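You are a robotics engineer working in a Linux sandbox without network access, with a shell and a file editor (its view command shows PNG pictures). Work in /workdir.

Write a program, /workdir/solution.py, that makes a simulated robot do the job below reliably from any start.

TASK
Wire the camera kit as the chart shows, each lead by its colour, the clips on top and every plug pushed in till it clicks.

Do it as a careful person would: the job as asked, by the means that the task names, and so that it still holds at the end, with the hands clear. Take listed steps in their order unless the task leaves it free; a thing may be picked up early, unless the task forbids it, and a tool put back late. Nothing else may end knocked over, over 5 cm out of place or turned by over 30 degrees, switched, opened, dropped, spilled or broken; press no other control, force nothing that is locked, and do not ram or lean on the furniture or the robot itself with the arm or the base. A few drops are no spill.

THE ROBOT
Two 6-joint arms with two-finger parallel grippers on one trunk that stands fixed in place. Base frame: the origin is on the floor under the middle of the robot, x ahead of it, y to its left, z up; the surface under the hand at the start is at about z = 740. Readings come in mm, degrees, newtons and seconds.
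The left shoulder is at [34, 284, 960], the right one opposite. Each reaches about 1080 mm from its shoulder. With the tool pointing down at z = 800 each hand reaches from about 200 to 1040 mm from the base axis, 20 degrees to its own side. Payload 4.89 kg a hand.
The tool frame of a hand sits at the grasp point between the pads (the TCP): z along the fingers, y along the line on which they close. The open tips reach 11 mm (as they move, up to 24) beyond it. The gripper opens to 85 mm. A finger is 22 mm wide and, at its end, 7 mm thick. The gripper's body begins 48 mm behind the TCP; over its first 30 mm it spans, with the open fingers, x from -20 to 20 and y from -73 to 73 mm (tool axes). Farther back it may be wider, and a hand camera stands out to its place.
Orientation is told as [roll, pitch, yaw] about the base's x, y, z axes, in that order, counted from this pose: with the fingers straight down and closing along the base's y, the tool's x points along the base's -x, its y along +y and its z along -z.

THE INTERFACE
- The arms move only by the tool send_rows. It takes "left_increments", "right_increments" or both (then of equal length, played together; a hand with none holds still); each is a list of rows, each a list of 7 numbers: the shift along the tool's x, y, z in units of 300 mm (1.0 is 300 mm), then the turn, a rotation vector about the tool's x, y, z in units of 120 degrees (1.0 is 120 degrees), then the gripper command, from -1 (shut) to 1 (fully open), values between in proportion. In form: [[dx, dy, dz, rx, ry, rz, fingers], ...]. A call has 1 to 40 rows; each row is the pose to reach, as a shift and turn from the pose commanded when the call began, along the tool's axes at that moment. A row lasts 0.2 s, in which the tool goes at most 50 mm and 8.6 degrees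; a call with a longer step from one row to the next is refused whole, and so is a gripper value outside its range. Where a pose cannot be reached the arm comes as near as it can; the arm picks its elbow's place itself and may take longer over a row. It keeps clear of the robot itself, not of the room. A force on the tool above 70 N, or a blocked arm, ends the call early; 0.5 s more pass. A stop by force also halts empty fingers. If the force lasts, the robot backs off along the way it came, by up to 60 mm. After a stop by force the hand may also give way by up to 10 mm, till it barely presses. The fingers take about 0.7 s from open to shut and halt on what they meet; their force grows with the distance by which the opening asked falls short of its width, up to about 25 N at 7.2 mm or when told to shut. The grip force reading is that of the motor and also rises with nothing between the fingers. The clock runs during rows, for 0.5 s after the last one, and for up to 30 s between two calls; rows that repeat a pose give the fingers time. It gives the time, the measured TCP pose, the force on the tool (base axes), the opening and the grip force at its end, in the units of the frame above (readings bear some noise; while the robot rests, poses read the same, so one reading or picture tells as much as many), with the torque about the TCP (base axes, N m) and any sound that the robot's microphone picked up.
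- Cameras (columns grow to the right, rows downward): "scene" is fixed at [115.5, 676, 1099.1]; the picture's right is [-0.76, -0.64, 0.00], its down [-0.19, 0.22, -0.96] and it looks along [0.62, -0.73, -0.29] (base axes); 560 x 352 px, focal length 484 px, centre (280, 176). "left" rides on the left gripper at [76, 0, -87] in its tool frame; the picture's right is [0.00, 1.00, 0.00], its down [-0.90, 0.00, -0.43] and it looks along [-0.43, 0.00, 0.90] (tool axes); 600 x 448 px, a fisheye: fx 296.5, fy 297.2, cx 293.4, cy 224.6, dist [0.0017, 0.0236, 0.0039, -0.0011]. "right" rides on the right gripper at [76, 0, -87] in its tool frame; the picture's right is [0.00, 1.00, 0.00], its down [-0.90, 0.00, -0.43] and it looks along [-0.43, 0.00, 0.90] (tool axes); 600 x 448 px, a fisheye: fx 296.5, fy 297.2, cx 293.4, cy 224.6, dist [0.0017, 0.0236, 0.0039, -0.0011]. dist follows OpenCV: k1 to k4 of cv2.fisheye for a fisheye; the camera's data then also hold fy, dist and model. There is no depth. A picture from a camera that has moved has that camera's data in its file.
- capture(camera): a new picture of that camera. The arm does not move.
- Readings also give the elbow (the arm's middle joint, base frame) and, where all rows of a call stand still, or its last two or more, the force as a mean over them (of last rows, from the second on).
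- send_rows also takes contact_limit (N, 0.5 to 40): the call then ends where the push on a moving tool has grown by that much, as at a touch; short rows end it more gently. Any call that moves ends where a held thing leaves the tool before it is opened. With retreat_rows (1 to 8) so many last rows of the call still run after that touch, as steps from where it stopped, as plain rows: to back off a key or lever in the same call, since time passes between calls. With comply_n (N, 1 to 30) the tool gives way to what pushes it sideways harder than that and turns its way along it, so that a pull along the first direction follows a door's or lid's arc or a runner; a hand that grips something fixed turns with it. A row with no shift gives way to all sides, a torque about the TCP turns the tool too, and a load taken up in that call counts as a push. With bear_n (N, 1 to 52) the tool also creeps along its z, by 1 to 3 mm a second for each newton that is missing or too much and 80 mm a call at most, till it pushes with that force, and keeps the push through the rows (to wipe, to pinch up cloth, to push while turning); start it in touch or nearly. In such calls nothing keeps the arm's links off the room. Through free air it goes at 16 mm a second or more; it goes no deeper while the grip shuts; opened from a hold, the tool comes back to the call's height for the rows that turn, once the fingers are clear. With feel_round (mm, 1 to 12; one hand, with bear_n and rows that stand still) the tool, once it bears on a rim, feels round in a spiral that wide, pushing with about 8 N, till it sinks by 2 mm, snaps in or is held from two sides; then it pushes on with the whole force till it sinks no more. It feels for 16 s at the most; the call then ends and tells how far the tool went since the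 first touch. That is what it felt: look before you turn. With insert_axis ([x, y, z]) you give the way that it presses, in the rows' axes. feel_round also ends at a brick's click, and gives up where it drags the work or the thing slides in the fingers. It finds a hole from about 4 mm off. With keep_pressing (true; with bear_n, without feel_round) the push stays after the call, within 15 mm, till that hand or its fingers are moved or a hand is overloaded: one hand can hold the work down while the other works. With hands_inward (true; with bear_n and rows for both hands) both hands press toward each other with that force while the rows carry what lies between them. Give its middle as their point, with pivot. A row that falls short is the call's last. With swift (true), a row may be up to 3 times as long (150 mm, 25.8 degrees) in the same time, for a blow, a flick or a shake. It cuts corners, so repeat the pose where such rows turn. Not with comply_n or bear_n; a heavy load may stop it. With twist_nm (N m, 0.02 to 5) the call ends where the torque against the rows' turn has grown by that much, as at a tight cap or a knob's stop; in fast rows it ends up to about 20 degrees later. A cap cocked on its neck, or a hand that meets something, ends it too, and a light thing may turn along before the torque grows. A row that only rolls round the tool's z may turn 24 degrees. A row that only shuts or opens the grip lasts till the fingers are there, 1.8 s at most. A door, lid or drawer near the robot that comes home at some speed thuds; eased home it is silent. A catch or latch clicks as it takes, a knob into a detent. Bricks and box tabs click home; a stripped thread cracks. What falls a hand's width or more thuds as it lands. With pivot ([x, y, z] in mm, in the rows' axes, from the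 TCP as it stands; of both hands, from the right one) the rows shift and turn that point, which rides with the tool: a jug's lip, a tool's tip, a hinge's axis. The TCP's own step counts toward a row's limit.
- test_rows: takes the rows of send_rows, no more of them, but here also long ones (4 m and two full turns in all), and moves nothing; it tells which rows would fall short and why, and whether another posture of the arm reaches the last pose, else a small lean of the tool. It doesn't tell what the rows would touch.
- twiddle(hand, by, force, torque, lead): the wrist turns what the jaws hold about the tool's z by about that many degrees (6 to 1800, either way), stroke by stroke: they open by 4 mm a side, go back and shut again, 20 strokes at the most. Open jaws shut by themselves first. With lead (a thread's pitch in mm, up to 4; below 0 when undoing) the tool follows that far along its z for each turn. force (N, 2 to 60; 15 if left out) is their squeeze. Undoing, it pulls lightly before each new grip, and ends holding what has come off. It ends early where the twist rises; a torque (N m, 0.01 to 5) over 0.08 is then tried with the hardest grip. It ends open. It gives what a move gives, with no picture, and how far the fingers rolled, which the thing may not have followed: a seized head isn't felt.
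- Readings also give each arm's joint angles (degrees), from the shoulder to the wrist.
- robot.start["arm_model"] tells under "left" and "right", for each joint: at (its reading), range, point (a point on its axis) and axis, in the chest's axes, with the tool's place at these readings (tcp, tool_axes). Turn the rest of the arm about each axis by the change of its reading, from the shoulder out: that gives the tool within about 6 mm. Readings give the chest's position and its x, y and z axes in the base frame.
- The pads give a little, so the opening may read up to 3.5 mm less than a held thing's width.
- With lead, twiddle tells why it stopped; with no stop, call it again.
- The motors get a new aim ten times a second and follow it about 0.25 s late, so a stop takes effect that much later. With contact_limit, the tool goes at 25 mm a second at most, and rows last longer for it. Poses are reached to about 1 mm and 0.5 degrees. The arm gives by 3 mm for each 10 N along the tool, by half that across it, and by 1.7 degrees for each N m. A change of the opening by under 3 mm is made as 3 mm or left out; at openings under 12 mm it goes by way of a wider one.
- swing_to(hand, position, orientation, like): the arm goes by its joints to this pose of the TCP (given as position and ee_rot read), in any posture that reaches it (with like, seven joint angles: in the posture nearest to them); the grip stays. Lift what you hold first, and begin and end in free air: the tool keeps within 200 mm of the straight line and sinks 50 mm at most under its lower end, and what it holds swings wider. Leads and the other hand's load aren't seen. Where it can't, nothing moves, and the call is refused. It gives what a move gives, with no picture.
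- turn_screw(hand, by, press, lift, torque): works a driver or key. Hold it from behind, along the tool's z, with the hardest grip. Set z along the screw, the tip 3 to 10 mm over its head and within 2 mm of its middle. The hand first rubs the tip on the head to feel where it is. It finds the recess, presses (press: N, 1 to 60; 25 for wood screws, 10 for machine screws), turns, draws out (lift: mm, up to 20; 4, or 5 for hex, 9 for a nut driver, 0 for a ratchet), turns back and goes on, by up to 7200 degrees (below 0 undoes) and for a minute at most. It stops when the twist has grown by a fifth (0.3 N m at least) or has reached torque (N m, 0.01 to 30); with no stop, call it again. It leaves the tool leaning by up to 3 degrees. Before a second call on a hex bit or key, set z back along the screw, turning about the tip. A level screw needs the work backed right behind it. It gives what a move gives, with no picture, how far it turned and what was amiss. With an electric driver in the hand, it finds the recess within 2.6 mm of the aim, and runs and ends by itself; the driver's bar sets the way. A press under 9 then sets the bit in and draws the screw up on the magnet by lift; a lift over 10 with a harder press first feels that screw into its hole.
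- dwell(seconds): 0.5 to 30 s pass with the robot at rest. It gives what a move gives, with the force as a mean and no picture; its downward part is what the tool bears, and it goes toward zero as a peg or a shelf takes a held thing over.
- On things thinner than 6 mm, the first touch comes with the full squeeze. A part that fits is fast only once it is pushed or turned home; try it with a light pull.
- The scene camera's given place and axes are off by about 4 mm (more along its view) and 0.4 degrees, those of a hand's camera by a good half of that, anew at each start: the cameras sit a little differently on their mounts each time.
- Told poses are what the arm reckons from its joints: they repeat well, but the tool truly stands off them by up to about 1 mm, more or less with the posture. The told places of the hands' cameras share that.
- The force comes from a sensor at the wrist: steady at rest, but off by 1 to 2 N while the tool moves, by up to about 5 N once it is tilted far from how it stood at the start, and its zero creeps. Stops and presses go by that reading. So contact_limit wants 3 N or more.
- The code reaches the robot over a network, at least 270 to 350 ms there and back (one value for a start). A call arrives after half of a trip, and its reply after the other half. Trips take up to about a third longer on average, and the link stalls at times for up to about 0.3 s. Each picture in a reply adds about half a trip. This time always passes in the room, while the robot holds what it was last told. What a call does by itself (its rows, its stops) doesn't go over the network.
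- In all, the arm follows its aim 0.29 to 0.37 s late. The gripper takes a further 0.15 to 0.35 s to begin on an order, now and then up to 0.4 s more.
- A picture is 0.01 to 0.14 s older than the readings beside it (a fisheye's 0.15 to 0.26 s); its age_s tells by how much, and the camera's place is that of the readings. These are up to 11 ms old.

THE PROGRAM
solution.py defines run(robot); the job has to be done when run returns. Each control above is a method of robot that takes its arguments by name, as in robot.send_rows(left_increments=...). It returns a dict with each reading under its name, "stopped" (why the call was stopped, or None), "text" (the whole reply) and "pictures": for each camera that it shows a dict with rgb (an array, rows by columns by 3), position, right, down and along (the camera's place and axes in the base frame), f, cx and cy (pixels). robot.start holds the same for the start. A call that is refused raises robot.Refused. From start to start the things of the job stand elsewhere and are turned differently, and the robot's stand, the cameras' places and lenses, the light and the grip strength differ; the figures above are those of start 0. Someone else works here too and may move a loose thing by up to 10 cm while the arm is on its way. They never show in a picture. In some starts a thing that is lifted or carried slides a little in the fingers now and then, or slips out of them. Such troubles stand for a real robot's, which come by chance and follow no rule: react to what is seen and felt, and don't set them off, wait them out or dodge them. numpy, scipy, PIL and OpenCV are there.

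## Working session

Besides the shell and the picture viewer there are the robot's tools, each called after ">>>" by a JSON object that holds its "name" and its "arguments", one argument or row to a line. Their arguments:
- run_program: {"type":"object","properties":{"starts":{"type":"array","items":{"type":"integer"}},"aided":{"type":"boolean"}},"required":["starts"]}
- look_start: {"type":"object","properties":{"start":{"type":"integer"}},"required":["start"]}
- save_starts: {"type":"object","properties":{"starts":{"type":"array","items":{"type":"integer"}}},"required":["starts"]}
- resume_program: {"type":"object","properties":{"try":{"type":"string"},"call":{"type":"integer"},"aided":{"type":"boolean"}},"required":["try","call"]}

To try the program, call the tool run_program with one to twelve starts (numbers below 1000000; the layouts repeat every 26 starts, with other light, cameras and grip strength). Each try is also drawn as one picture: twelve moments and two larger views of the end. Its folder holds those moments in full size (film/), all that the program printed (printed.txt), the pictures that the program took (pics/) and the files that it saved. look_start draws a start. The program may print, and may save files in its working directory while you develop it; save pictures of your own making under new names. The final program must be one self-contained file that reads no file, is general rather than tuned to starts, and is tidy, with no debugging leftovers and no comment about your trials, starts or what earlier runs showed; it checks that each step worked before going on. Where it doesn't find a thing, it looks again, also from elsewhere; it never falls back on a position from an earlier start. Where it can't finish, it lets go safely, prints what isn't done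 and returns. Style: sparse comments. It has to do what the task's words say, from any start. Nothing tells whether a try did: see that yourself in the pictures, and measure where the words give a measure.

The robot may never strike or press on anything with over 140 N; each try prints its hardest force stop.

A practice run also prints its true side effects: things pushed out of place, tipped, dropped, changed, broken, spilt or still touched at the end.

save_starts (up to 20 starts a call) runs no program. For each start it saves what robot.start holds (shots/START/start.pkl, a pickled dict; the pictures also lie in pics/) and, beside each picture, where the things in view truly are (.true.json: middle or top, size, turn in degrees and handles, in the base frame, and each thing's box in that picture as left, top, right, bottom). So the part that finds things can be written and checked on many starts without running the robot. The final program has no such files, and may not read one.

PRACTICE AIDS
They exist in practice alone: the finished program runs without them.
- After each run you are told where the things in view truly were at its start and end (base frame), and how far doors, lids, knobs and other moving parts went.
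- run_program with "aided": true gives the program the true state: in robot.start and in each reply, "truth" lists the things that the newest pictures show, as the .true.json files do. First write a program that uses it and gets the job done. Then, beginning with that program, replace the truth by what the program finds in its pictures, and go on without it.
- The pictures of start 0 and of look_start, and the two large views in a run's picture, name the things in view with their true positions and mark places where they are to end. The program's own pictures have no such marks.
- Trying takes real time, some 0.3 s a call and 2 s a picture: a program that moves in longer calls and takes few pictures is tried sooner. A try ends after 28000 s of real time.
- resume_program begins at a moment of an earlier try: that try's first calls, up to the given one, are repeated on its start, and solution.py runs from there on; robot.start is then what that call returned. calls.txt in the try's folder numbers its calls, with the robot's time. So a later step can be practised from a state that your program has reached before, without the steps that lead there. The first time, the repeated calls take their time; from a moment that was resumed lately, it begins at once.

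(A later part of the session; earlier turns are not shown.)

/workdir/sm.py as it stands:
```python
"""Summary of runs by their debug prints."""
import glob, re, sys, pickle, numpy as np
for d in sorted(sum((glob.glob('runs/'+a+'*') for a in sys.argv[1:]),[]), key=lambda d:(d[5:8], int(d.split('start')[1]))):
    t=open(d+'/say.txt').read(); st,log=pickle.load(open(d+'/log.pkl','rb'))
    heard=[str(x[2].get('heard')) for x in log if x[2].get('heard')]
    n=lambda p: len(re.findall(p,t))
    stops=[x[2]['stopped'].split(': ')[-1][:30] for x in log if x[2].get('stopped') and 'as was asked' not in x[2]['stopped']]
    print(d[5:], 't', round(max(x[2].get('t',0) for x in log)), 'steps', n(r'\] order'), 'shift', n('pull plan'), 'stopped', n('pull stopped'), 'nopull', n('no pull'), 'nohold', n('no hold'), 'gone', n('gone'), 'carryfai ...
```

>>> {"name": "run_program", "arguments": {
  "starts": [16,17,18,19,20,21,22,23,24,25,3,6],
  "aided": true
}}

```text
start 16: the program ran to its end; ended at 590 s after 251 calls; force stops 0; side effects: none; picture: runs/016_start16/film.png
truly, at the start (base frame, mm): red lead middle [541.0, 53.0, 743.0]; red plug middle [683.0, 50.0, 746.0], turned -117.0 degrees; red plug middle [626.0, -63.0, 746.0], turned -117.0 degrees; yellow lead middle [617.0, 212.0, 743.0]; yellow plug middle [727.0, 304.0, 746.0], turned -76.0 degrees; yellow plug middle [757.0, 179.0, 746.0], turned -76.0 degrees; green lead middle [610.0, 32.0, 744.0]; green plug middle [740.0, 60.0, 746.0], turned -112.0 degrees; green plug middle [720.0, -80.0, 746.0], turned -111.0 degrees; blue lead middle [650.0, -189.0, 743.0]; blue plug middle [793.0, -202.0, 746.0], turned -122.0 degrees; blue plug middle [726.0, -311.0, 746.0], turned -122.0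 degrees; black lead middle [573.0, -478.0, 743.0]; black plug middle [666.0, -372.0, 746.0], turned -68.0 degrees; black plug middle [714.0, -491.0, 746.0], turned -68.0 degrees
truly, at the end (base frame, mm): red lead middle [710.0, 133.0, 753.0]; red plug middle [818.0, 290.0, 766.0], turned -90.0 degrees; red plug middle [818.0, -4.0, 766.0], turned -91.0 degrees; yellow lead middle [699.0, 70.0, 752.0]; yellow plug middle [818.0, 185.0, 766.0], turned -90.0 degrees; yellow plug middle [819.0, -34.0, 766.0], turned -90.0 degrees; green lead middle [712.0, 48.0, 751.0]; green plug middle [817.0, 81.0, 766.0], turned -94.0 degrees; green plug middle [817.0, -91.0, 765.0], turned -94.0 degrees; blue lead middle [692.0, -185.0, 751.0]; blue plug middle [819.0, -123.0, 766.0], turned -90.0 degrees; blue plug middle [819.0, -255.0, 766.0], turned -90.0 degrees; black lead middle [707.0, -300.0, 752.0]; black plug middle [817.0, -158.0, 766.0], turned -90.0 degrees; black plug middle [817.0, -442.0, 766.0], turned -90.0 degrees
real 1356 in calls 1279 pictures 52 135

start 17: the program ran to its end; ended at 469 s after 200 calls; force stops 0; side effects: none; picture: runs/016_start17/film.png
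truly, at the start (base frame, mm): red lead middle [584.0, 157.0, 743.0]; red plug middle [727.0, 169.0, 746.0], turned -112.0 degrees; red plug middle [680.0, 50.0, 746.0], turned -112.0 degrees; yellow lead middle [643.0, 325.0, 743.0]; yellow plug middle [748.0, 422.0, 746.0], turned -74.0 degrees; yellow plug middle [784.0, 300.0, 746.0], turned -74.0 degrees; green lead middle [656.0, 115.0, 743.0]; green plug middle [799.0, 135.0, 746.0], turned -110.0 degrees; green plug middle [756.0, 15.0, 746.0], turned -110.0 degrees; blue lead middle [572.0, -155.0, 743.0]; blue plug middle [700.0, -82.0, 746.0], turned -88.0 degrees; blue plug middle [699.0, -223.0, 751.0], turned -89.0 degrees; black lead middle [635.0, -262.0, 744.0]; black plug middle [775.0, -271.0, 746.0], turned -120.0 degrees; black plug middle [712.0, -382.0, 746.0], turned -121.0 degrees
truly, at the end (base frame, mm): red lead middle [711.0, 233.0, 754.0]; red plug middle [819.0, 390.0, 766.0], turned -90.0 degrees; red plug middle [818.0, 95.0, 766.0], turned -90.0 degrees; yellow lead middle [702.0, 199.0, 752.0]; yellow plug middle [819.0, 285.0, 766.0], turned -90.0 degrees; yellow plug middle [818.0, 66.0, 766.0], turned -90.0 degrees; green lead middle [694.0, 103.0, 750.0]; green plug middle [818.0, 180.0, 765.0], turned -90.0 degrees; green plug middle [818.0, 8.0, 766.0], turned -90.0 degrees; blue lead middle [699.0, -86.0, 750.0]; blue plug middle [819.0, -23.0, 766.0], turned -90.0 degrees; blue plug middle [819.0, -155.0, 766.0], turned -90.0 degrees; black lead middle [708.0, -199.0, 754.0]; black plug middle [817.0, -58.0, 766.0], turned -90.0 degrees; black plug middle [817.0, -342.0, 766.0], turned -91.0 degrees
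real 1111 in calls 1053 pictures 43 127

start 18: the program ran to its end; ended at 419 s after 186 calls; force stops 0; side effects: none; picture: runs/016_start18/film.png
truly, at the start (base frame, mm): red lead middle [586.0, 72.0, 743.0]; red plug middle [693.0, 167.0, 746.0], turned -75.0 degrees; red plug middle [726.0, 44.0, 746.0], turned -75.0 degrees; yellow lead middle [565.0, 157.0, 744.0]; yellow plug middle [698.0, 211.0, 746.0], turned -94.0 degrees; yellow plug middle [688.0, 84.0, 746.0], turned -94.0 degrees; green lead middle [592.0, -135.0, 744.0]; green plug middle [678.0, -17.0, 746.0], turned -61.0 degrees; green plug middle [732.0, -132.0, 746.0], turned -63.0 degrees; blue lead middle [566.0, -210.0, 743.0]; blue plug middle [644.0, -90.0, 746.0], turned -56.0 degrees; blue plug middle [709.0, -200.0, 746.0], turned -59.0 degrees; black lead middle [514.0, -362.0, 743.0]; black plug middle [623.0, -271.0, 746.0], turned -76.0 degrees; black plug middle [651.0, -396.0, 746.0], turned -77.0 degrees
truly, at the end (base frame, mm): red lead middle [710.0, 135.0, 753.0]; red plug middle [819.0, 290.0, 766.0], turned -90.0 degrees; red plug middle [819.0, -5.0, 766.0], turned -90.0 degrees; yellow lead middle [704.0, 98.0, 752.0]; yellow plug middle [819.0, 185.0, 766.0], turned -90.0 degrees; yellow plug middle [819.0, -34.0, 766.0], turned -90.0 degrees; green lead middle [696.0, -24.0, 754.0]; green plug middle [819.0, 80.0, 766.0], turned -90.0 degrees; green plug middle [819.0, -92.0, 766.0], turned -90.0 degrees; blue lead middle [693.0, -177.0, 751.0]; blue plug middle [819.0, -123.0, 766.0], turned -90.0 degrees; blue plug middle [818.0, -255.0, 766.0], turned -90.0 degrees; black lead middle [707.0, -300.0, 752.0]; black plug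 middle [817.0, -158.0, 766.0], turned -90.0 degrees; black plug middle [817.0, -442.0, 766.0], turned -90.0 degrees
real 978 in calls 921 pictures 38 107

start 19: the program ran to its end; ended at 435 s after 179 calls; force stops 0; side effects: none; picture: runs/016_start19/film.png
truly, at the start (base frame, mm): red lead middle [659.0, 253.0, 743.0]; red plug middle [794.0, 303.0, 746.0], turned -96.0 degrees; red plug middle [780.0, 175.0, 746.0], turned -96.0 degrees; yellow lead middle [631.0, 390.0, 743.0]; yellow plug middle [732.0, 492.0, 746.0], turned -71.0 degrees; yellow plug middle [773.0, 371.0, 746.0], turned -71.0 degrees; green lead middle [618.0, 54.0, 743.0]; green plug middle [743.0, 117.0, 746.0], turned -88.0 degrees; green plug middle [750.0, -11.0, 746.0], turned -91.0 degrees; blue lead middle [612.0, 29.0, 744.0]; blue plug middle [754.0, 28.0, 746.0], turned -114.0 degrees; blue plug middle [698.0, -87.0, 746.0], turned -117.0 degrees; black lead middle [552.0, -239.0, 743.0]; black plug middle [650.0, -137.0, 746.0], turned -70.0 degrees; black plug middle [693.0, -257.0, 746.0], turned -70.0 degrees
truly, at the end (base frame, mm): red lead middle [710.0, 289.0, 752.0]; red plug middle [819.0, 440.0, 766.0], turned -90.0 degrees; red plug middle [818.0, 145.0, 766.0], turned -90.0 degrees; yellow lead middle [705.0, 253.0, 753.0]; yellow plug middle [819.0, 335.0, 766.0], turned -90.0 degrees; yellow plug middle [819.0, 116.0, 766.0], turned -90.0 degrees; green lead middle [696.0, 125.0, 752.0]; green plug middle [819.0, 230.0, 766.0], turned -90.0 degrees; green plug middle [819.0, 58.0, 766.0], turned -90.0 degrees; blue lead middle [693.0, -26.0, 751.0]; blue plug middle [819.0, 27.0, 766.0], turned -90.0 degrees; blue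 plug middle [819.0, -105.0, 766.0], turned -90.0 degrees; black lead middle [707.0, -150.0, 752.0]; black plug middle [817.0, -8.0, 766.0], turned -90.0 degrees; black plug middle [817.0, -292.0, 766.0], turned -90.0 degrees
real 960 in calls 908 pictures 39 117

start 20: the program ran to its end; ended at 454 s after 182 calls; force stops 0; side effects: none; picture: runs/016_start20/film.png
truly, at the start (base frame, mm): red lead middle [643.0, 142.0, 743.0]; red plug middle [784.0, 168.0, 746.0], turned -106.0 degrees; red plug middle [748.0, 45.0, 746.0], turned -106.0 degrees; yellow lead middle [687.0, 447.0, 743.0]; yellow plug middle [829.0, 433.0, 746.0], turned -122.0 degrees; yellow plug middle [762.0, 325.0, 746.0], turned -122.0 degrees; green lead middle [645.0, 45.0, 744.0]; green plug middle [779.0, 97.0, 746.0], turned -95.0 degrees; green plug middle [767.0, -30.0, 746.0], turned -95.0 degrees; blue lead middle [637.0, -198.0, 743.0]; blue plug middle [720.0, -81.0, 746.0], turned -62.0 degrees; blue plug middle [781.0, -194.0, 746.0], turned -62.0 degrees; black lead middle [670.0, -419.0, 743.0]; black plug middle [749.0, -302.0, 746.0], turned -61.0 degrees; black plug middle [811.0, -414.0, 746.0], turned -61.0 degrees
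truly, at the end (base frame, mm): red lead middle [761.0, 232.0, 754.0]; red plug middle [869.0, 390.0, 766.0], turned -90.0 degrees; red plug middle [869.0, 95.0, 766.0], turned -90.0 degrees; yellow lead middle [752.0, 198.0, 752.0]; yellow plug middle [869.0, 285.0, 766.0], turned -90.0 degrees; yellow plug middle [868.0, 66.0, 766.0], turned -90.0 degrees; green lead middle [743.0, 100.0, 750.0]; green plug middle [868.0, 180.0, 766.0], turned -90.0 degrees; green plug middle [869.0, 8.0, 766.0], turned -90.0 degrees; blue lead middle [742.0, -83.0, 751.0]; blue plug middle [869.0, -23.0, 766.0], turned -90.0 degrees; blue plug middle [869.0, -155.0, 766.0], turned -90.0 degrees; black lead middle [757.0, -200.0, 752.0]; black plug middle [867.0, -58.0, 766.0], turned -90.0 degrees; black plug middle [867.0, -342.0, 766.0], turned -90.0 degrees
real 1066 in calls 1019 pictures 39 117

start 21: the program ran to its end; ended at 431 s after 180 calls; force stops 0; side effects: none; picture: runs/016_start21/film.png
truly, at the start (base frame, mm): red lead middle [715.0, 165.0, 744.0]; red plug middle [842.0, 238.0, 746.0], turned -87.0 degrees; red plug middle [842.0, 112.0, 747.0], turned -83.0 degrees; yellow lead middle [590.0, 135.0, 743.0]; yellow plug middle [689.0, 245.0, 746.0], turned -64.0 degrees; yellow plug middle [727.0, 129.0, 747.0], turned -67.0 degrees; green lead middle [705.0, 29.0, 744.0]; green plug middle [843.0, 43.0, 746.0], turned -114.0 degrees; green plug middle [804.0, -81.0, 746.0], turned -112.0 degrees; blue lead middle [609.0, -240.0, 743.0]; blue plug middle [733.0, -168.0, 746.0], turned -86.0 degrees; blue plug middle [742.0, -296.0, 746.0], turned -86.0 degrees; black lead middle [688.0, -460.0, 743.0]; black plug middle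 [825.0, -424.0, 746.0], turned -102.0 degrees; black plug middle [798.0, -549.0, 746.0], turned -102.0 degrees
truly, at the end (base frame, mm): red lead middle [760.0, 143.0, 751.0]; red plug middle [869.0, 290.0, 766.0], turned -90.0 degrees; red plug middle [868.0, -5.0, 766.0], turned -90.0 degrees; yellow lead middle [747.0, 73.0, 753.0]; yellow plug middle [868.0, 185.0, 766.0], turned -90.0 degrees; yellow plug middle [868.0, -34.0, 766.0], turned -90.0 degrees; green lead middle [744.0, 5.0, 751.0]; green plug middle [869.0, 80.0, 766.0], turned -90.0 degrees; green plug middle [869.0, -92.0, 766.0], turned -90.0 degrees; blue lead middle [742.0, -193.0, 751.0]; blue plug middle [869.0, -123.0, 766.0], turned -90.0 degrees; blue plug middle [869.0, -255.0, 766.0], turned -90.0 degrees; black lead middle [757.0, -300.0, 752.0]; black plug middle [867.0, -158.0, 766.0], turned -90.0 degrees; black plug middle [867.0, -442.0, 766.0], turned -90.0 degrees
real 975 in calls 923 pictures 40 118

start 22: the program ran to its end; ended at 437 s after 173 calls; force stops 0; side effects: none; picture: runs/016_start22/film.png
truly, at the start (base frame, mm): red lead middle [495.0, 240.0, 743.0]; red plug middle [635.0, 285.0, 746.0], turned -96.0 degrees; red plug middle [606.0, 151.0, 746.0], turned -103.0 degrees; yellow lead middle [577.0, 301.0, 744.0]; yellow plug middle [679.0, 405.0, 746.0], turned -73.0 degrees; yellow plug middle [716.0, 282.0, 746.0], turned -68.0 degrees; green lead middle [570.0, 81.0, 743.0]; green plug middle [713.0, 81.0, 746.0], turned -116.0 degrees; green plug middle [657.0, -34.0, 746.0], turned -116.0 degrees; blue lead middle [465.0, 104.0, 744.0]; blue plug middle [602.0, 92.0, 747.0], turned -123.0 degrees; blue plug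 middle [547.0, -17.0, 746.0], turned -121.0 degrees; black lead middle [502.0, -205.0, 743.0]; black plug middle [586.0, -91.0, 746.0], turned -63.0 degrees; black plug middle [644.0, -205.0, 746.0], turned -63.0 degrees
truly, at the end (base frame, mm): red lead middle [660.0, 336.0, 752.0]; red plug middle [769.0, 490.0, 766.0], turned -90.0 degrees; red plug middle [769.0, 195.0, 766.0], turned -90.0 degrees; yellow lead middle [654.0, 293.0, 750.0]; yellow plug middle [769.0, 385.0, 766.0], turned -90.0 degrees; yellow plug middle [769.0, 166.0, 766.0], turned -90.0 degrees; green lead middle [643.0, 193.0, 752.0]; green plug middle [769.0, 280.0, 766.0], turned -90.0 degrees; green plug middle [769.0, 108.0, 766.0], turned -90.0 degrees; blue lead middle [641.0, 7.0, 751.0]; blue plug middle [769.0, 77.0, 766.0], turned -90.0 degrees; blue plug middle [769.0, -55.0, 766.0], turned -90.0 degrees; black lead middle [657.0, -101.0, 750.0]; black plug middle [767.0, 42.0, 766.0], turned -90.0 degrees; black plug middle [767.0, -242.0, 766.0], turned -90.0 degrees
real 1009 in calls 952 pictures 36 107

start 23: the program ran to its end; ended at 902 s after 426 calls; force stops 0; side effects: ck red lead b is still touched; picture: runs/016_start23/film.png
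truly, at the start (base frame, mm): red lead middle [653.0, 58.0, 744.0]; red plug middle [763.0, 148.0, 746.0], turned -78.0 degrees; red plug middle [793.0, 23.0, 746.0], turned -77.0 degrees; yellow lead middle [776.0, 495.0, 743.0]; yellow plug middle [919.0, 480.0, 746.0], turned -123.0 degrees; yellow plug middle [850.0, 372.0, 746.0], turned -123.0 degrees; green lead middle [674.0, 40.0, 743.0]; green plug middle [826.0, 75.0, 746.0], turned -101.0 degrees; green plug middle [772.0, -48.0, 746.0], turned -95.0 degrees; blue lead middle [550.0, -60.0, 745.0]; blue plug middle [674.0, 14.0, 748.0], turned -84.0 degrees; blue plug middle [681.0, -119.0, 746.0], turned -88.0 degrees; black lead middle [575.0, -260.0, 743.0]; black plug middle [683.0, -169.0, 746.0], turned -77.0 degrees; black plug middle [713.0, -293.0, 746.0], turned -77.0 degrees
truly, at the end (base frame, mm): red lead middle [769.0, 220.0, 757.0]; red plug middle [869.0, 390.0, 766.0], turned -90.0 degrees; red plug middle [868.0, 95.0, 766.0], turned -91.0 degrees; yellow lead middle [757.0, 202.0, 751.0]; yellow plug middle [850.0, 387.0, 746.0], turned -42.0 degrees; yellow plug middle [868.0, 66.0, 767.0], turned -90.0 degrees; green lead middle [742.0, 92.0, 750.0]; green plug middle [868.0, 180.0, 766.0], turned -90.0 degrees; green plug middle [865.0, 8.0, 767.0], turned -89.0 degrees; blue lead middle [812.0, -9.0, 759.0]; blue plug middle [868.0, -23.0, 766.0], turned -90.0 degrees; blue plug middle [868.0, -155.0, 766.0], turned -91.0 degrees; black lead middle [757.0, -200.0, 752.0]; black plug middle [867.0, -58.0, 766.0], turned -90.0 degrees; wiring chart middle [1128.0, 95.0, 873.0], turned -91.0 degrees
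not done: debug cap
real 1938 in calls 1834 pictures 84 224

start 24: the program ran to its end; ended at 540 s after 236 calls; force stops 0; side effects: none; picture: runs/016_start24/film.png
truly, at the start (base frame, mm): red lead middle [636.0, 14.0, 743.0]; red plug middle [779.0, 41.0, 746.0], turned -104.0 degrees; red plug middle [737.0, -91.0, 746.0], turned -110.0 degrees; yellow lead middle [657.0, 149.0, 743.0]; yellow plug middle [771.0, 235.0, 746.0], turned -79.0 degrees; yellow plug middle [796.0, 110.0, 746.0], turned -79.0 degrees; green lead middle [621.0, -128.0, 744.0]; green plug middle [709.0, -6.0, 747.0], turned -61.0 degrees; green plug middle [766.0, -141.0, 746.0], turned -68.0 degrees; blue lead middle [583.0, -197.0, 744.0]; blue plug middle [723.0, -187.0, 747.0], turned -116.0 degrees; blue plug middle [677.0, -310.0, 746.0], turned -111.0 degrees; black lead middle [551.0, -449.0, 743.0]; black plug middle [664.0, -363.0, 746.0], turned -79.0 degrees; black plug middle [687.0, -489.0, 746.0], turned -79.0 degrees
truly, at the end (base frame, mm): red lead middle [711.0, 131.0, 754.0]; red plug middle [818.0, 290.0, 766.0], turned -89.0 degrees; red plug middle [818.0, -5.0, 766.0], turned -91.0 degrees; yellow lead middle [703.0, 100.0, 752.0]; yellow plug middle [819.0, 185.0, 766.0], turned -90.0 degrees; yellow plug middle [818.0, -34.0, 766.0], turned -90.0 degrees; green lead middle [694.0, -17.0, 751.0]; green plug middle [818.0, 80.0, 766.0], turned -90.0 degrees; green plug middle [819.0, -92.0, 766.0], turned -90.0 degrees; blue lead middle [691.0, -192.0, 751.0]; blue plug middle [818.0, -123.0, 766.0], turned -90.0 degrees; blue plug middle [819.0, -255.0, 766.0], turned -90.0 degrees; black lead middle [707.0,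 -300.0, 752.0]; black plug middle [817.0, -158.0, 766.0], turned -90.0 degrees; black plug middle [817.0, -442.0, 766.0], turned -90.0 degrees
real 1263 in calls 1202 pictures 48 132

start 25: the program ran to its end; ended at 505 s after 205 calls; force stops 0; side effects: none; picture: runs/016_start25/film.png
truly, at the start (base frame, mm): red lead middle [615.0, 193.0, 743.0]; red plug middle [745.0, 253.0, 746.0], turned -92.0 degrees; red plug middle [741.0, 125.0, 746.0], turned -92.0 degrees; yellow lead middle [537.0, 331.0, 743.0]; yellow plug middle [684.0, 336.0, 746.0], turned -115.0 degrees; yellow plug middle [621.0, 215.0, 747.0], turned -116.0 degrees; green lead middle [703.0, -60.0, 743.0]; green plug middle [802.0, 36.0, 746.0], turned -78.0 degrees; green plug middle [829.0, -89.0, 746.0], turned -78.0 degrees; blue lead middle [528.0, -61.0, 743.0]; blue plug middle [651.0, 13.0, 746.0], turned -85.0 degrees; blue plug middle [661.0, -114.0, 746.0], turned -85.0 degrees; black lead middle [562.0, -291.0, 743.0]; black plug middle [702.0, -271.0, 746.0], turned -109.0 degrees; black plug middle [661.0, -392.0, 746.0], turned -109.0 degrees
truly, at the end (base frame, mm): red lead middle [709.0, 241.0, 752.0]; red plug middle [819.0, 390.0, 766.0], turned -90.0 degrees; red plug middle [819.0, 95.0, 766.0], turned -90.0 degrees; yellow lead middle [697.0, 178.0, 752.0]; yellow plug middle [819.0, 285.0, 766.0], turned -90.0 degrees; yellow plug middle [818.0, 66.0, 766.0], turned -90.0 degrees; green lead middle [706.0, 77.0, 752.0]; green plug middle [819.0, 180.0, 766.0], turned -90.0 degrees; green plug middle [819.0, 8.0, 766.0], turned -90.0 degrees; blue lead middle [692.0, -91.0, 750.0]; blue plug middle [819.0, -23.0, 766.0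], turned -90.0 degrees; blue plug middle [819.0, -155.0, 766.0], turned -90.0 degrees; black lead middle [707.0, -200.0, 752.0]; black plug middle [817.0, -58.0, 766.0], turned -90.0 degrees; black plug middle [817.0, -342.0, 766.0], turned -90.0 degrees
real 1127 in calls 1074 pictures 42 127

start 3: the program ran to its end; ended at 422 s after 174 calls; force stops 0; side effects: none; picture: runs/016_start3/film.png
truly, at the start (base frame, mm): red lead middle [572.0, 109.0, 744.0]; red plug middle [705.0, 190.0, 746.0], turned -81.0 degrees; red plug middle [694.0, 49.0, 746.0], turned -84.0 degrees; yellow lead middle [528.0, 427.0, 743.0]; yellow plug middle [662.0, 476.0, 746.0], turned -97.0 degrees; yellow plug middle [648.0, 349.0, 746.0], turned -97.0 degrees; green lead middle [621.0, 6.0, 744.0]; green plug middle [710.0, 116.0, 746.0], turned -69.0 degrees; green plug middle [765.0, 2.0, 746.0], turned -66.0 degrees; blue lead middle [622.0, -119.0, 743.0]; blue plug middle [740.0, -37.0, 747.0], turned -83.0 degrees; blue plug middle [758.0, -168.0, 746.0], turned -83.0 degrees; black lead middle [553.0, -111.0, 745.0]; black plug middle [694.0, -92.0, 747.0], turned -104.0 degrees; black plug middle [653.0, -210.0, 746.0], turned -109.0 degrees
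truly, at the end (base frame, mm): red lead middle [709.0, 292.0, 751.0]; red plug middle [819.0, 440.0, 766.0], turned -90.0 degrees; red plug middle [818.0, 145.0, 766.0], turned -92.0 degrees; yellow lead middle [697.0, 227.0, 753.0]; yellow plug middle [819.0, 335.0, 766.0], turned -90.0 degrees; yellow plug middle [819.0, 116.0, 766.0], turned -90.0 degrees; green lead middle [693.0, 142.0, 751.0]; green plug middle [819.0, 230.0, 766.0], turned -90.0 degrees; green plug middle [819.0, 58.0, 766.0], turned -90.0 degrees; blue lead middle [691.0, -41.0, 750.0]; blue plug middle [819.0, 27.0, 766.0], turned -90.0 degrees; blue plug middle [819.0, -105.0, 766.0], turned -90.0 degrees; black lead middle [707.0, -150.0, 753.0]; black plug middle [817.0, -8.0, 766.0], turned -90.0 degrees; black plug middle [817.0, -292.0, 766.0], turned -90.0 degrees
real 978 in calls 927 pictures 36 107

start 6: the program ran to its end; ended at 452 s after 198 calls; force stops 0; side effects: none; picture: runs/016_start6/film.png
truly, at the start (base frame, mm): red lead middle [604.0, 158.0, 744.0]; red plug middle [721.0, 236.0, 746.0], turned -80.0 degrees; red plug middle [743.0, 111.0, 746.0], turned -86.0 degrees; yellow lead middle [570.0, 520.0, 743.0]; yellow plug middle [714.0, 517.0, 746.0], turned -118.0 degrees; yellow plug middle [654.0, 404.0, 746.0], turned -118.0 degrees; green lead middle [582.0, 58.0, 744.0]; green plug middle [727.0, 68.0, 747.0], turned -115.0 degrees; green plug middle [672.0, -52.0, 746.0], turned -109.0 degrees; blue lead middle [531.0, -72.0, 744.0]; blue plug middle [635.0, 41.0, 747.0], turned -67.0 degrees; blue plug middle [669.0, -103.0, 746.0], turned -75.0 degrees; black lead middle [566.0, -243.0, 743.0]; black plug middle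 [674.0, -151.0, 746.0], turned -76.0 degrees; black plug middle [704.0, -276.0, 746.0], turned -76.0 degrees
truly, at the end (base frame, mm): red lead middle [660.0, 338.0, 753.0]; red plug middle [769.0, 490.0, 766.0], turned -90.0 degrees; red plug middle [769.0, 195.0, 766.0], turned -90.0 degrees; yellow lead middle [654.0, 304.0, 750.0]; yellow plug middle [768.0, 385.0, 766.0], turned -90.0 degrees; yellow plug middle [768.0, 166.0, 765.0], turned -92.0 degrees; green lead middle [644.0, 183.0, 751.0]; green plug middle [768.0, 280.0, 766.0], turned -90.0 degrees; green plug middle [769.0, 108.0, 766.0], turned -90.0 degrees; blue lead middle [642.0, 7.0, 751.0]; blue plug middle [769.0, 77.0, 766.0], turned -90.0 degrees; blue plug middle [769.0, -55.0, 766.0], turned -90.0 degrees; black lead middle [657.0, -100.0, 752.0]; black plug middle [767.0, 42.0, 766.0], turned -90.0 degrees; black plug middle [767.0, -242.0, 766.0], turned -90.0 degrees
real 1133 in calls 1081 pictures 42 124
```

```bash
cd /workdir && python3 sm.py 016; grep -v order runs/016_start23/say.txt | cut -c1-175 | grep -v "  in 0 0.9 [4-9]"
```

```text
016_start3 t 422 steps 10 shift 0 stopped 0 nopull 0 nohold 0 gone 0 carryfail 0 looks 10 first 10 retry 0 tilt 0 press 0 heard {'snap': 10}  
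016_start6 t 452 steps 12 shift 1 stopped 0 nopull 0 nohold 0 gone 0 carryfail 1 looks 11 first 10 retry 0 tilt 0 press 0 heard {'snap': 10, 'thud': 1} {'the held thing left the tool; '} 
016_start16 t 590 steps 16 shift 5 stopped 0 nopull 0 nohold 1 gone 0 carryfail 1 looks 10 first 10 retry 0 tilt 0 press 0 heard {'snap': 10}  
016_start17 t 468 steps 12 shift 2 stopped 0 nopull 0 nohold 1 gone 0 carryfail 0 looks 10 first 10 retry 0 tilt 0 press 0 heard {'snap': 10}  
016_start18 t 419 steps 11 shift 1 stopped 0 nopull 0 nohold 0 gone 0 carryfail 0 looks 10 first 10 retry 1 tilt 0 press 0 heard {'snap': 10}  
016_start19 t 435 steps 10 shift 0 stopped 0 nopull 0 nohold 0 gone 0 carryfail 0 looks 11 first 10 retry 0 tilt 0 press 0 heard {'snap': 10}  
016_start20 t 454 steps 11 shift 1 stopped 0 nopull 0 nohold 1 gone 0 carryfail 0 looks 11 first 10 retry 0 tilt 0 press 0 heard {'snap': 10}  
016_start21 t 431 steps 10 shift 0 stopped 0 nopull 0 nohold 0 gone 0 carryfail 0 looks 12 first 10 retry 0 tilt 1 press 0 heard {'snap': 10}  
016_start22 t 437 steps 10 shift 0 stopped 0 nopull 0 nohold 0 gone 0 carryfail 0 looks 10 first 10 retry 1 tilt 0 press 0 heard {'snap': 10}  
016_start23 t 902 steps 24 shift 5 stopped 0 nopull 0 nohold 0 gone 0 carryfail 8 looks 11 first 10 retry 0 tilt 1 press 6 heard {'snap': 10, 'thud': 1, 'pop': 1}  NOT DONE
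016_start24 t 540 steps 13 shift 1 stopped 0 nopull 0 nohold 0 gone 0 carryfail 0 looks 12 first 11 retry 5 tilt 1 press 0 heard {'snap': 10}  
016_start25 t 505 steps 12 shift 2 stopped 0 nopull 0 nohold 0 gone 0 carryfail 0 looks 11 first 10 retry 0 tilt 0 press 0 heard {'snap': 10}  
[9] red 0 [('port 1', [-91.0, -72.0], 12, 0.9, 0), ('DOOR', [-122.0, 53.0], 12, 0.87, 0)]
[11]   close [-89.1 -71.9] 13 0.89 [0. 0.] ('left', 0, np.False_, -5.0)
[15]   take -0.1 14.1
[17]   nose moved [ 0.4  0.1 -1.7] dip -2.2 match 0.84 socket [1.  1.7 0. ] 1.0 True 0.87
[20]   home 0 [13.2 -0.5  0.2] [-26.1   4.    4.9] ['snap']
[25] red 0 [('DOOR', [-122.0, 57.0], -2, 0.88, 0)]
[27]   close [-120.4   56.4] -2 0.89 [0. 0.] ('left', 0, np.False_, -5.0)
[31]   take -0.1 14.1
[33]   nose moved [-0.1 -0.  -1.4] dip -0.0 match 0.78 socket [-0.5  1.9  0. ] 1.0 True 0.81
[36]   home 0 [13.3  0.3  0.5] [-25.8   1.3   4.6] ['snap']
[43] blue 0 [('UPLINK', [-145.0, 41.0], -61, 0.85, 1), ('RECORDER', [-201.0, -203.0], -56, 0.88, 0)]
[46]   close [-199.3 -203.6] -56 0.89 [0. 0.] ('right', 0, np.False_, -5.0)
[50]   take -0.4 14.1
[52]   nose moved [ 0.8  0.2 -0.8] dip 0.0 match 0.84 socket [0.7 1.  0. ] 1.0 True 0.64
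[55]   home 0 [14.   0.4 -0. ] [-24.6  -0.7   2.5] ['snap']
[63] blue 0 [('UPLINK', [-140.0, 40.0], -67, 0.87, 2)]
[65]   close [-141.8   39.4] -63 0.81 [  2. 157.] ('left', 0, np.True_, -5.0)
[68]   take 5.3 14.1
[70]   nose moved [ 1.1  0.2 -8.9] dip -13.9 match 0.77 socket [ 1.4 -0.1  0. ] 1.0 True 1.22
[76] blue 1 [('UPLINK', [-77.0, -76.0], -55, 0.84, 0)]
[78]   close [-76.5 -78.4] -51 0.85 [0. 0.] ('left', 0, np.False_, -5.0)
[82]   take -0.1 14.1
[84]   nose moved [ 1.1 -0.   0.5] dip 8.4 match 0.77 socket [ 1.3 -0.1  0. ] 1.0 True 0.61
[87]   home 0 [13.2 -0.6  0.3] [-22.9   3.4   3.1] ['snap']
[94] green 0 [('port 4', [-110.0, -143.0], -8, 0.91, 0), ('TILL', [-62.0, -17.0], -14, 0.69, 2)]
[96]   close [-109.3 -142.1] -6 0.9 [0. 0.] ('left', 0, np.False_, -5.0)
[100]   take -0.1 14.1
[102]   nose moved [-0.6  0.1 -0.4] dip -0.6 match 0.84 socket [1.2 1.4 0. ] 1.0 True 0.62
[105]   home 0 [13.8 -0.1  0.4] [-21.9   3.8   2. ] ['snap']
[114] green 0 [('TILL', [-58.0, -18.0], -14, 0.82, 2)]
[116]   close [-57.  -17.8] -14 0.84 [  1. 151.] None
[116]   pull plan green [-101.   -7.] -13 [-7. 50.] back 45 turn 13 raised False cost 1.57 122
[118]   cable [-101.   -7.] -13 0.99 0
[122]   take 0.1 3.8
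[128] green 1 [('TILL', [-89.0, -7.0], -12, 0.89, 0)]
[130]   close [-87.6  -7.4] -14 0.89 [0. 0.] ('left', 0, np.False_, -5.0)
[134]   take -0.2 14.1
[136]   nose moved [ 0.1 -0.   0.2] dip 0.5 match 0.73 socket [0.5 0.4 0. ] 1.0 True 0.86
[139]   home 0 [14.9 -0.2  0.1] [-18.4   0.5   2.1] ['snap']
[147] press DOOR 14.1 [-20.3 296.   25.2] True []
[154] press TILL 14.1 [-24.4  86.   25.3] True []
[160] press port 1 0.0 [-24.6   0.   25.4] False []
[165] press port 4 19.8 [-25.1 -87.2  29.8] False []
[172] press UPLINK 14.1 [ -23.6 -116.9   25.9] True []
[180] press RECORDER 14.1 [ -24.5 -248.8   25.3] True []
[185] green 0 [('port 4', [-16.0, -93.0], 0, 0.65, 2)]
[187]   close [-15.4 -85.3] -2 0.77 [0. 0.] ('left', 6, np.False_, -5.0)
[191]   take 0.0 13.4
[192]   snag 0 [-0.7 -0.5 -0.8] [ 13. -86.   7.]
[193]   carry failed [-6.6  2.1  0.5] 13.4 None
[200] green 1 [('port 4', [-19.0, -85.0], -2, 0.63, 1)]
[202]   close [-17.2 -85.2] -1 0.72 [0. 0.] ('left', 3, np.False_, -5.0)
[206]   take -0.2 13.4
[207]   snag 0 [ 0.5 -0.9 -0.4] [ 11. -85.   6.]
[208]   carry failed [-4.8  1.6  0.1] 13.4 None
[215] green 2 [('port 4', [-19.0, -85.0], -2, 0.64, 1)]
[217]   close [-15.7 -85.5] -2 0.77 [0. 0.] ('left', 6, np.False_, -5.0)
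[221]   take -0.1 13.4
[222]   snag 0 [ 0.2 -1.1 -1.4] [ 13. -86.   6.]
[223]   carry failed [ 0.5 -1.  -0.8] 13.4 None
[228] red 0 [('port 1', [-64.0, -59.0], -28, 0.87, 1)]
[230]   close [-61.4 -59.5] -28 0.87 [  0. 142.] ('left', 0, np.True_, -5.0)
[233]   take 4.9 14.7
[235]   nose moved [-0.1 -0.2 -0.3] dip 0.5 match 0.81 socket [0.7 1.3 0. ] 1.0 True 0.65
[237]   in 0 0.9 3.8 [-0.9 -1.1 -0.5] []
[238]   home 0 [ 6.6 -0.3  1.1] [0.4 0.3 3.3] []
[240]   home -3.5 [15.8 -0.4  1. ] [-14.1   1.3   1.8] ['snap']
[247] green 3 [('port 4', [-24.0, -84.0], -2, 0.64, 1)]
[249]   close [-14.9 -85.7] -2 0.76 [0. 0.] ('left', 6, np.True_, -5.0)
[249]   pull plan green [-29. -85.] -2 [-132.    0.] back 14 turn 0 raised True cost 3.05 144
[252]   take 5.6 14.1
[260] green 4 [('port 4', [-24.0, -84.0], -3, 0.62, 1)]
[262]   close [-16.1 -85.6] -2 0.77 [0. 0.] ('left', 6, np.True_, -5.0)
[265]   take 4.7 14.1
[266]   snag 0 [-0.1  0.9  0.1] [ 12. -86.   7.]
[267]   carry failed [-4.6  5.3  0.4] 13.4 None
[274] green 5 [('port 4', [-24.0, -84.0], -1, 0.62, 1)]
[276]   close [-14.2 -85.5] 0 0.79 [0. 0.] ('left', 6, np.True_, -5.0)
[279]   take 4.9 13.4
[280]   snag 0 [ 1.  -0.9 -0.3] [ 14. -86.   6.]
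[281]   carry failed [ 0.8 -0.9  0. ] 13.4 None
[288] green 6 [('port 4', [-24.0, -85.0], -1, 0.62, 1)]
[290]   close [-14.8 -86.2] 0 0.78 [0. 0.] ('left', 6, np.True_, -5.0)
[293]   take 4.8 13.4
[294]   snag 0 [ 0.8 -0.4 -0.5] [ 14. -86.   6.]
[295]   carry failed [ 1.1 -0.1 -0.6] 13.4 None
[302] green 7 [('port 4', [-24.0, -85.0], -1, 0.64, 1)]
[304]   close [-14.4 -86.3] 0 0.79 [0. 0.] ('left', 6, np.True_, -5.0)
[304]   pull plan green [-28. -86.] 0 [-132.    0.] back 14 turn 0 raised True cost 2.91 159
[307]   take 5.1 13.4
[315] green 8 [('port 4', [-18.0, -86.0], -1, 0.65, 1)]
[317]   close [-16.6 -86.6] 0 0.77 [0. 0.] ('left', 3, np.False_, -5.0)
[321]   take 0.0 13.4
[322]   snag 0 [-0.7  1.4 -0.4] [ 12. -86.   7.]
[323]   carry failed [-8.3  5.2 -0.3] 13.4 None
[330] green 9 [('port 4', [-25.0, -86.0], 0, 0.63, 1)]
[332]   close [-15.6 -86.9] 0 0.77 [0. 0.] None
[332]   pull plan green [-61. -86.] -3 [-132.    0.] back 45 turn 0 raised False cost 3.7 159
[334]   cable [-61. -86.] -3 1.0 35
[338]   take 0.0 2.9
[346] green 10 [('port 4', [-24.0, -86.0], 0, 0.66, 1)]
[348]   close [-16.8 -86.3] 1 0.8 [0. 0.] ('left', 3, np.False_, -5.0)
[352]   take -0.1 13.4
[353]   snag 0 [ 1.7 -0.9 -1.7] [ 12. -86.   6.]
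[354]   carry failed [ 0.7 -0.9 -1. ] 13.4 None
[360] black 0 [('SUPPLY', [-169.0, -388.0], 13, 0.83, 0), ('DC IN', [-198.0, -264.0], 14, 0.81, 0)]
[362]   close [-167.  -388.6] 13 0.88 [0. 0.] ('right', 0, np.False_, -5.0)
[366]   take -0.3 12.8
[368]   nose moved [ 0.5 -0.1  0.2] dip 0.5 match 0.71 socket [1.4 1.7 0. ] 1.0 True 0.45
[371]   home 0 [12.4  0.4 -1.4] [-25.6  -1.    1.4] ['snap']
[376] black 0 [('DC IN', [-193.0, -258.0], 47, 0.83, 0)]
[378]   close [-190.8 -257.7] 47 0.88 [0. 0.] ('right', 0, np.False_, -5.0)
[382]   take -0.5 12.8
[384]   nose moved [ 0.3 -0.1 -0.8] dip -1.8 match 0.64 socket [0.4 0.6 0. ] 1.0 True 0.59
[387]   home 0 [11.5  0.2 -1.1] [-0.4 -0.9 -2.8] ['snap']
[396] yellow 0 [('port 2', [-39.0, 283.0], -35, 0.71, 2), ('YARD', [-1.0, 413.0], -29, 0.0, 2)]
[398]   close [-35.  281.3] -36 0.69 [  0. 102.] None
[398]   pull plan yellow [-72. 306.] -32 [ -32. -105.] back 45 turn 36 raised False cost 2.79 275
[400]   cable [-72. 306.] -32 1.0 0
[404]   take 0.1 3.8
[413] yellow 1 [('YARD', [-23.0, 380.0], 20, 0.0, 2), ('port 2', [-55.0, 193.0], -4, 0.86, 1)]
[415]   close [-54.1 195. ] -13 0.84 [0. 0.] ('left', 0, np.False_, -5.0)
[419]   take 0.0 14.1
[421]   nose moved [-2.9  0.1  2.3] dip 5.6 match 0.78 socket [1.  1.5 0. ] 1.0 True 0.6
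[424]   home 0 [16.1 -0.1 -1.1] [-12.8  -1.1  -0.6] ['snap']
[426] not done: debug cap
[426] real 1938 in calls 1834 pictures 84 224
```

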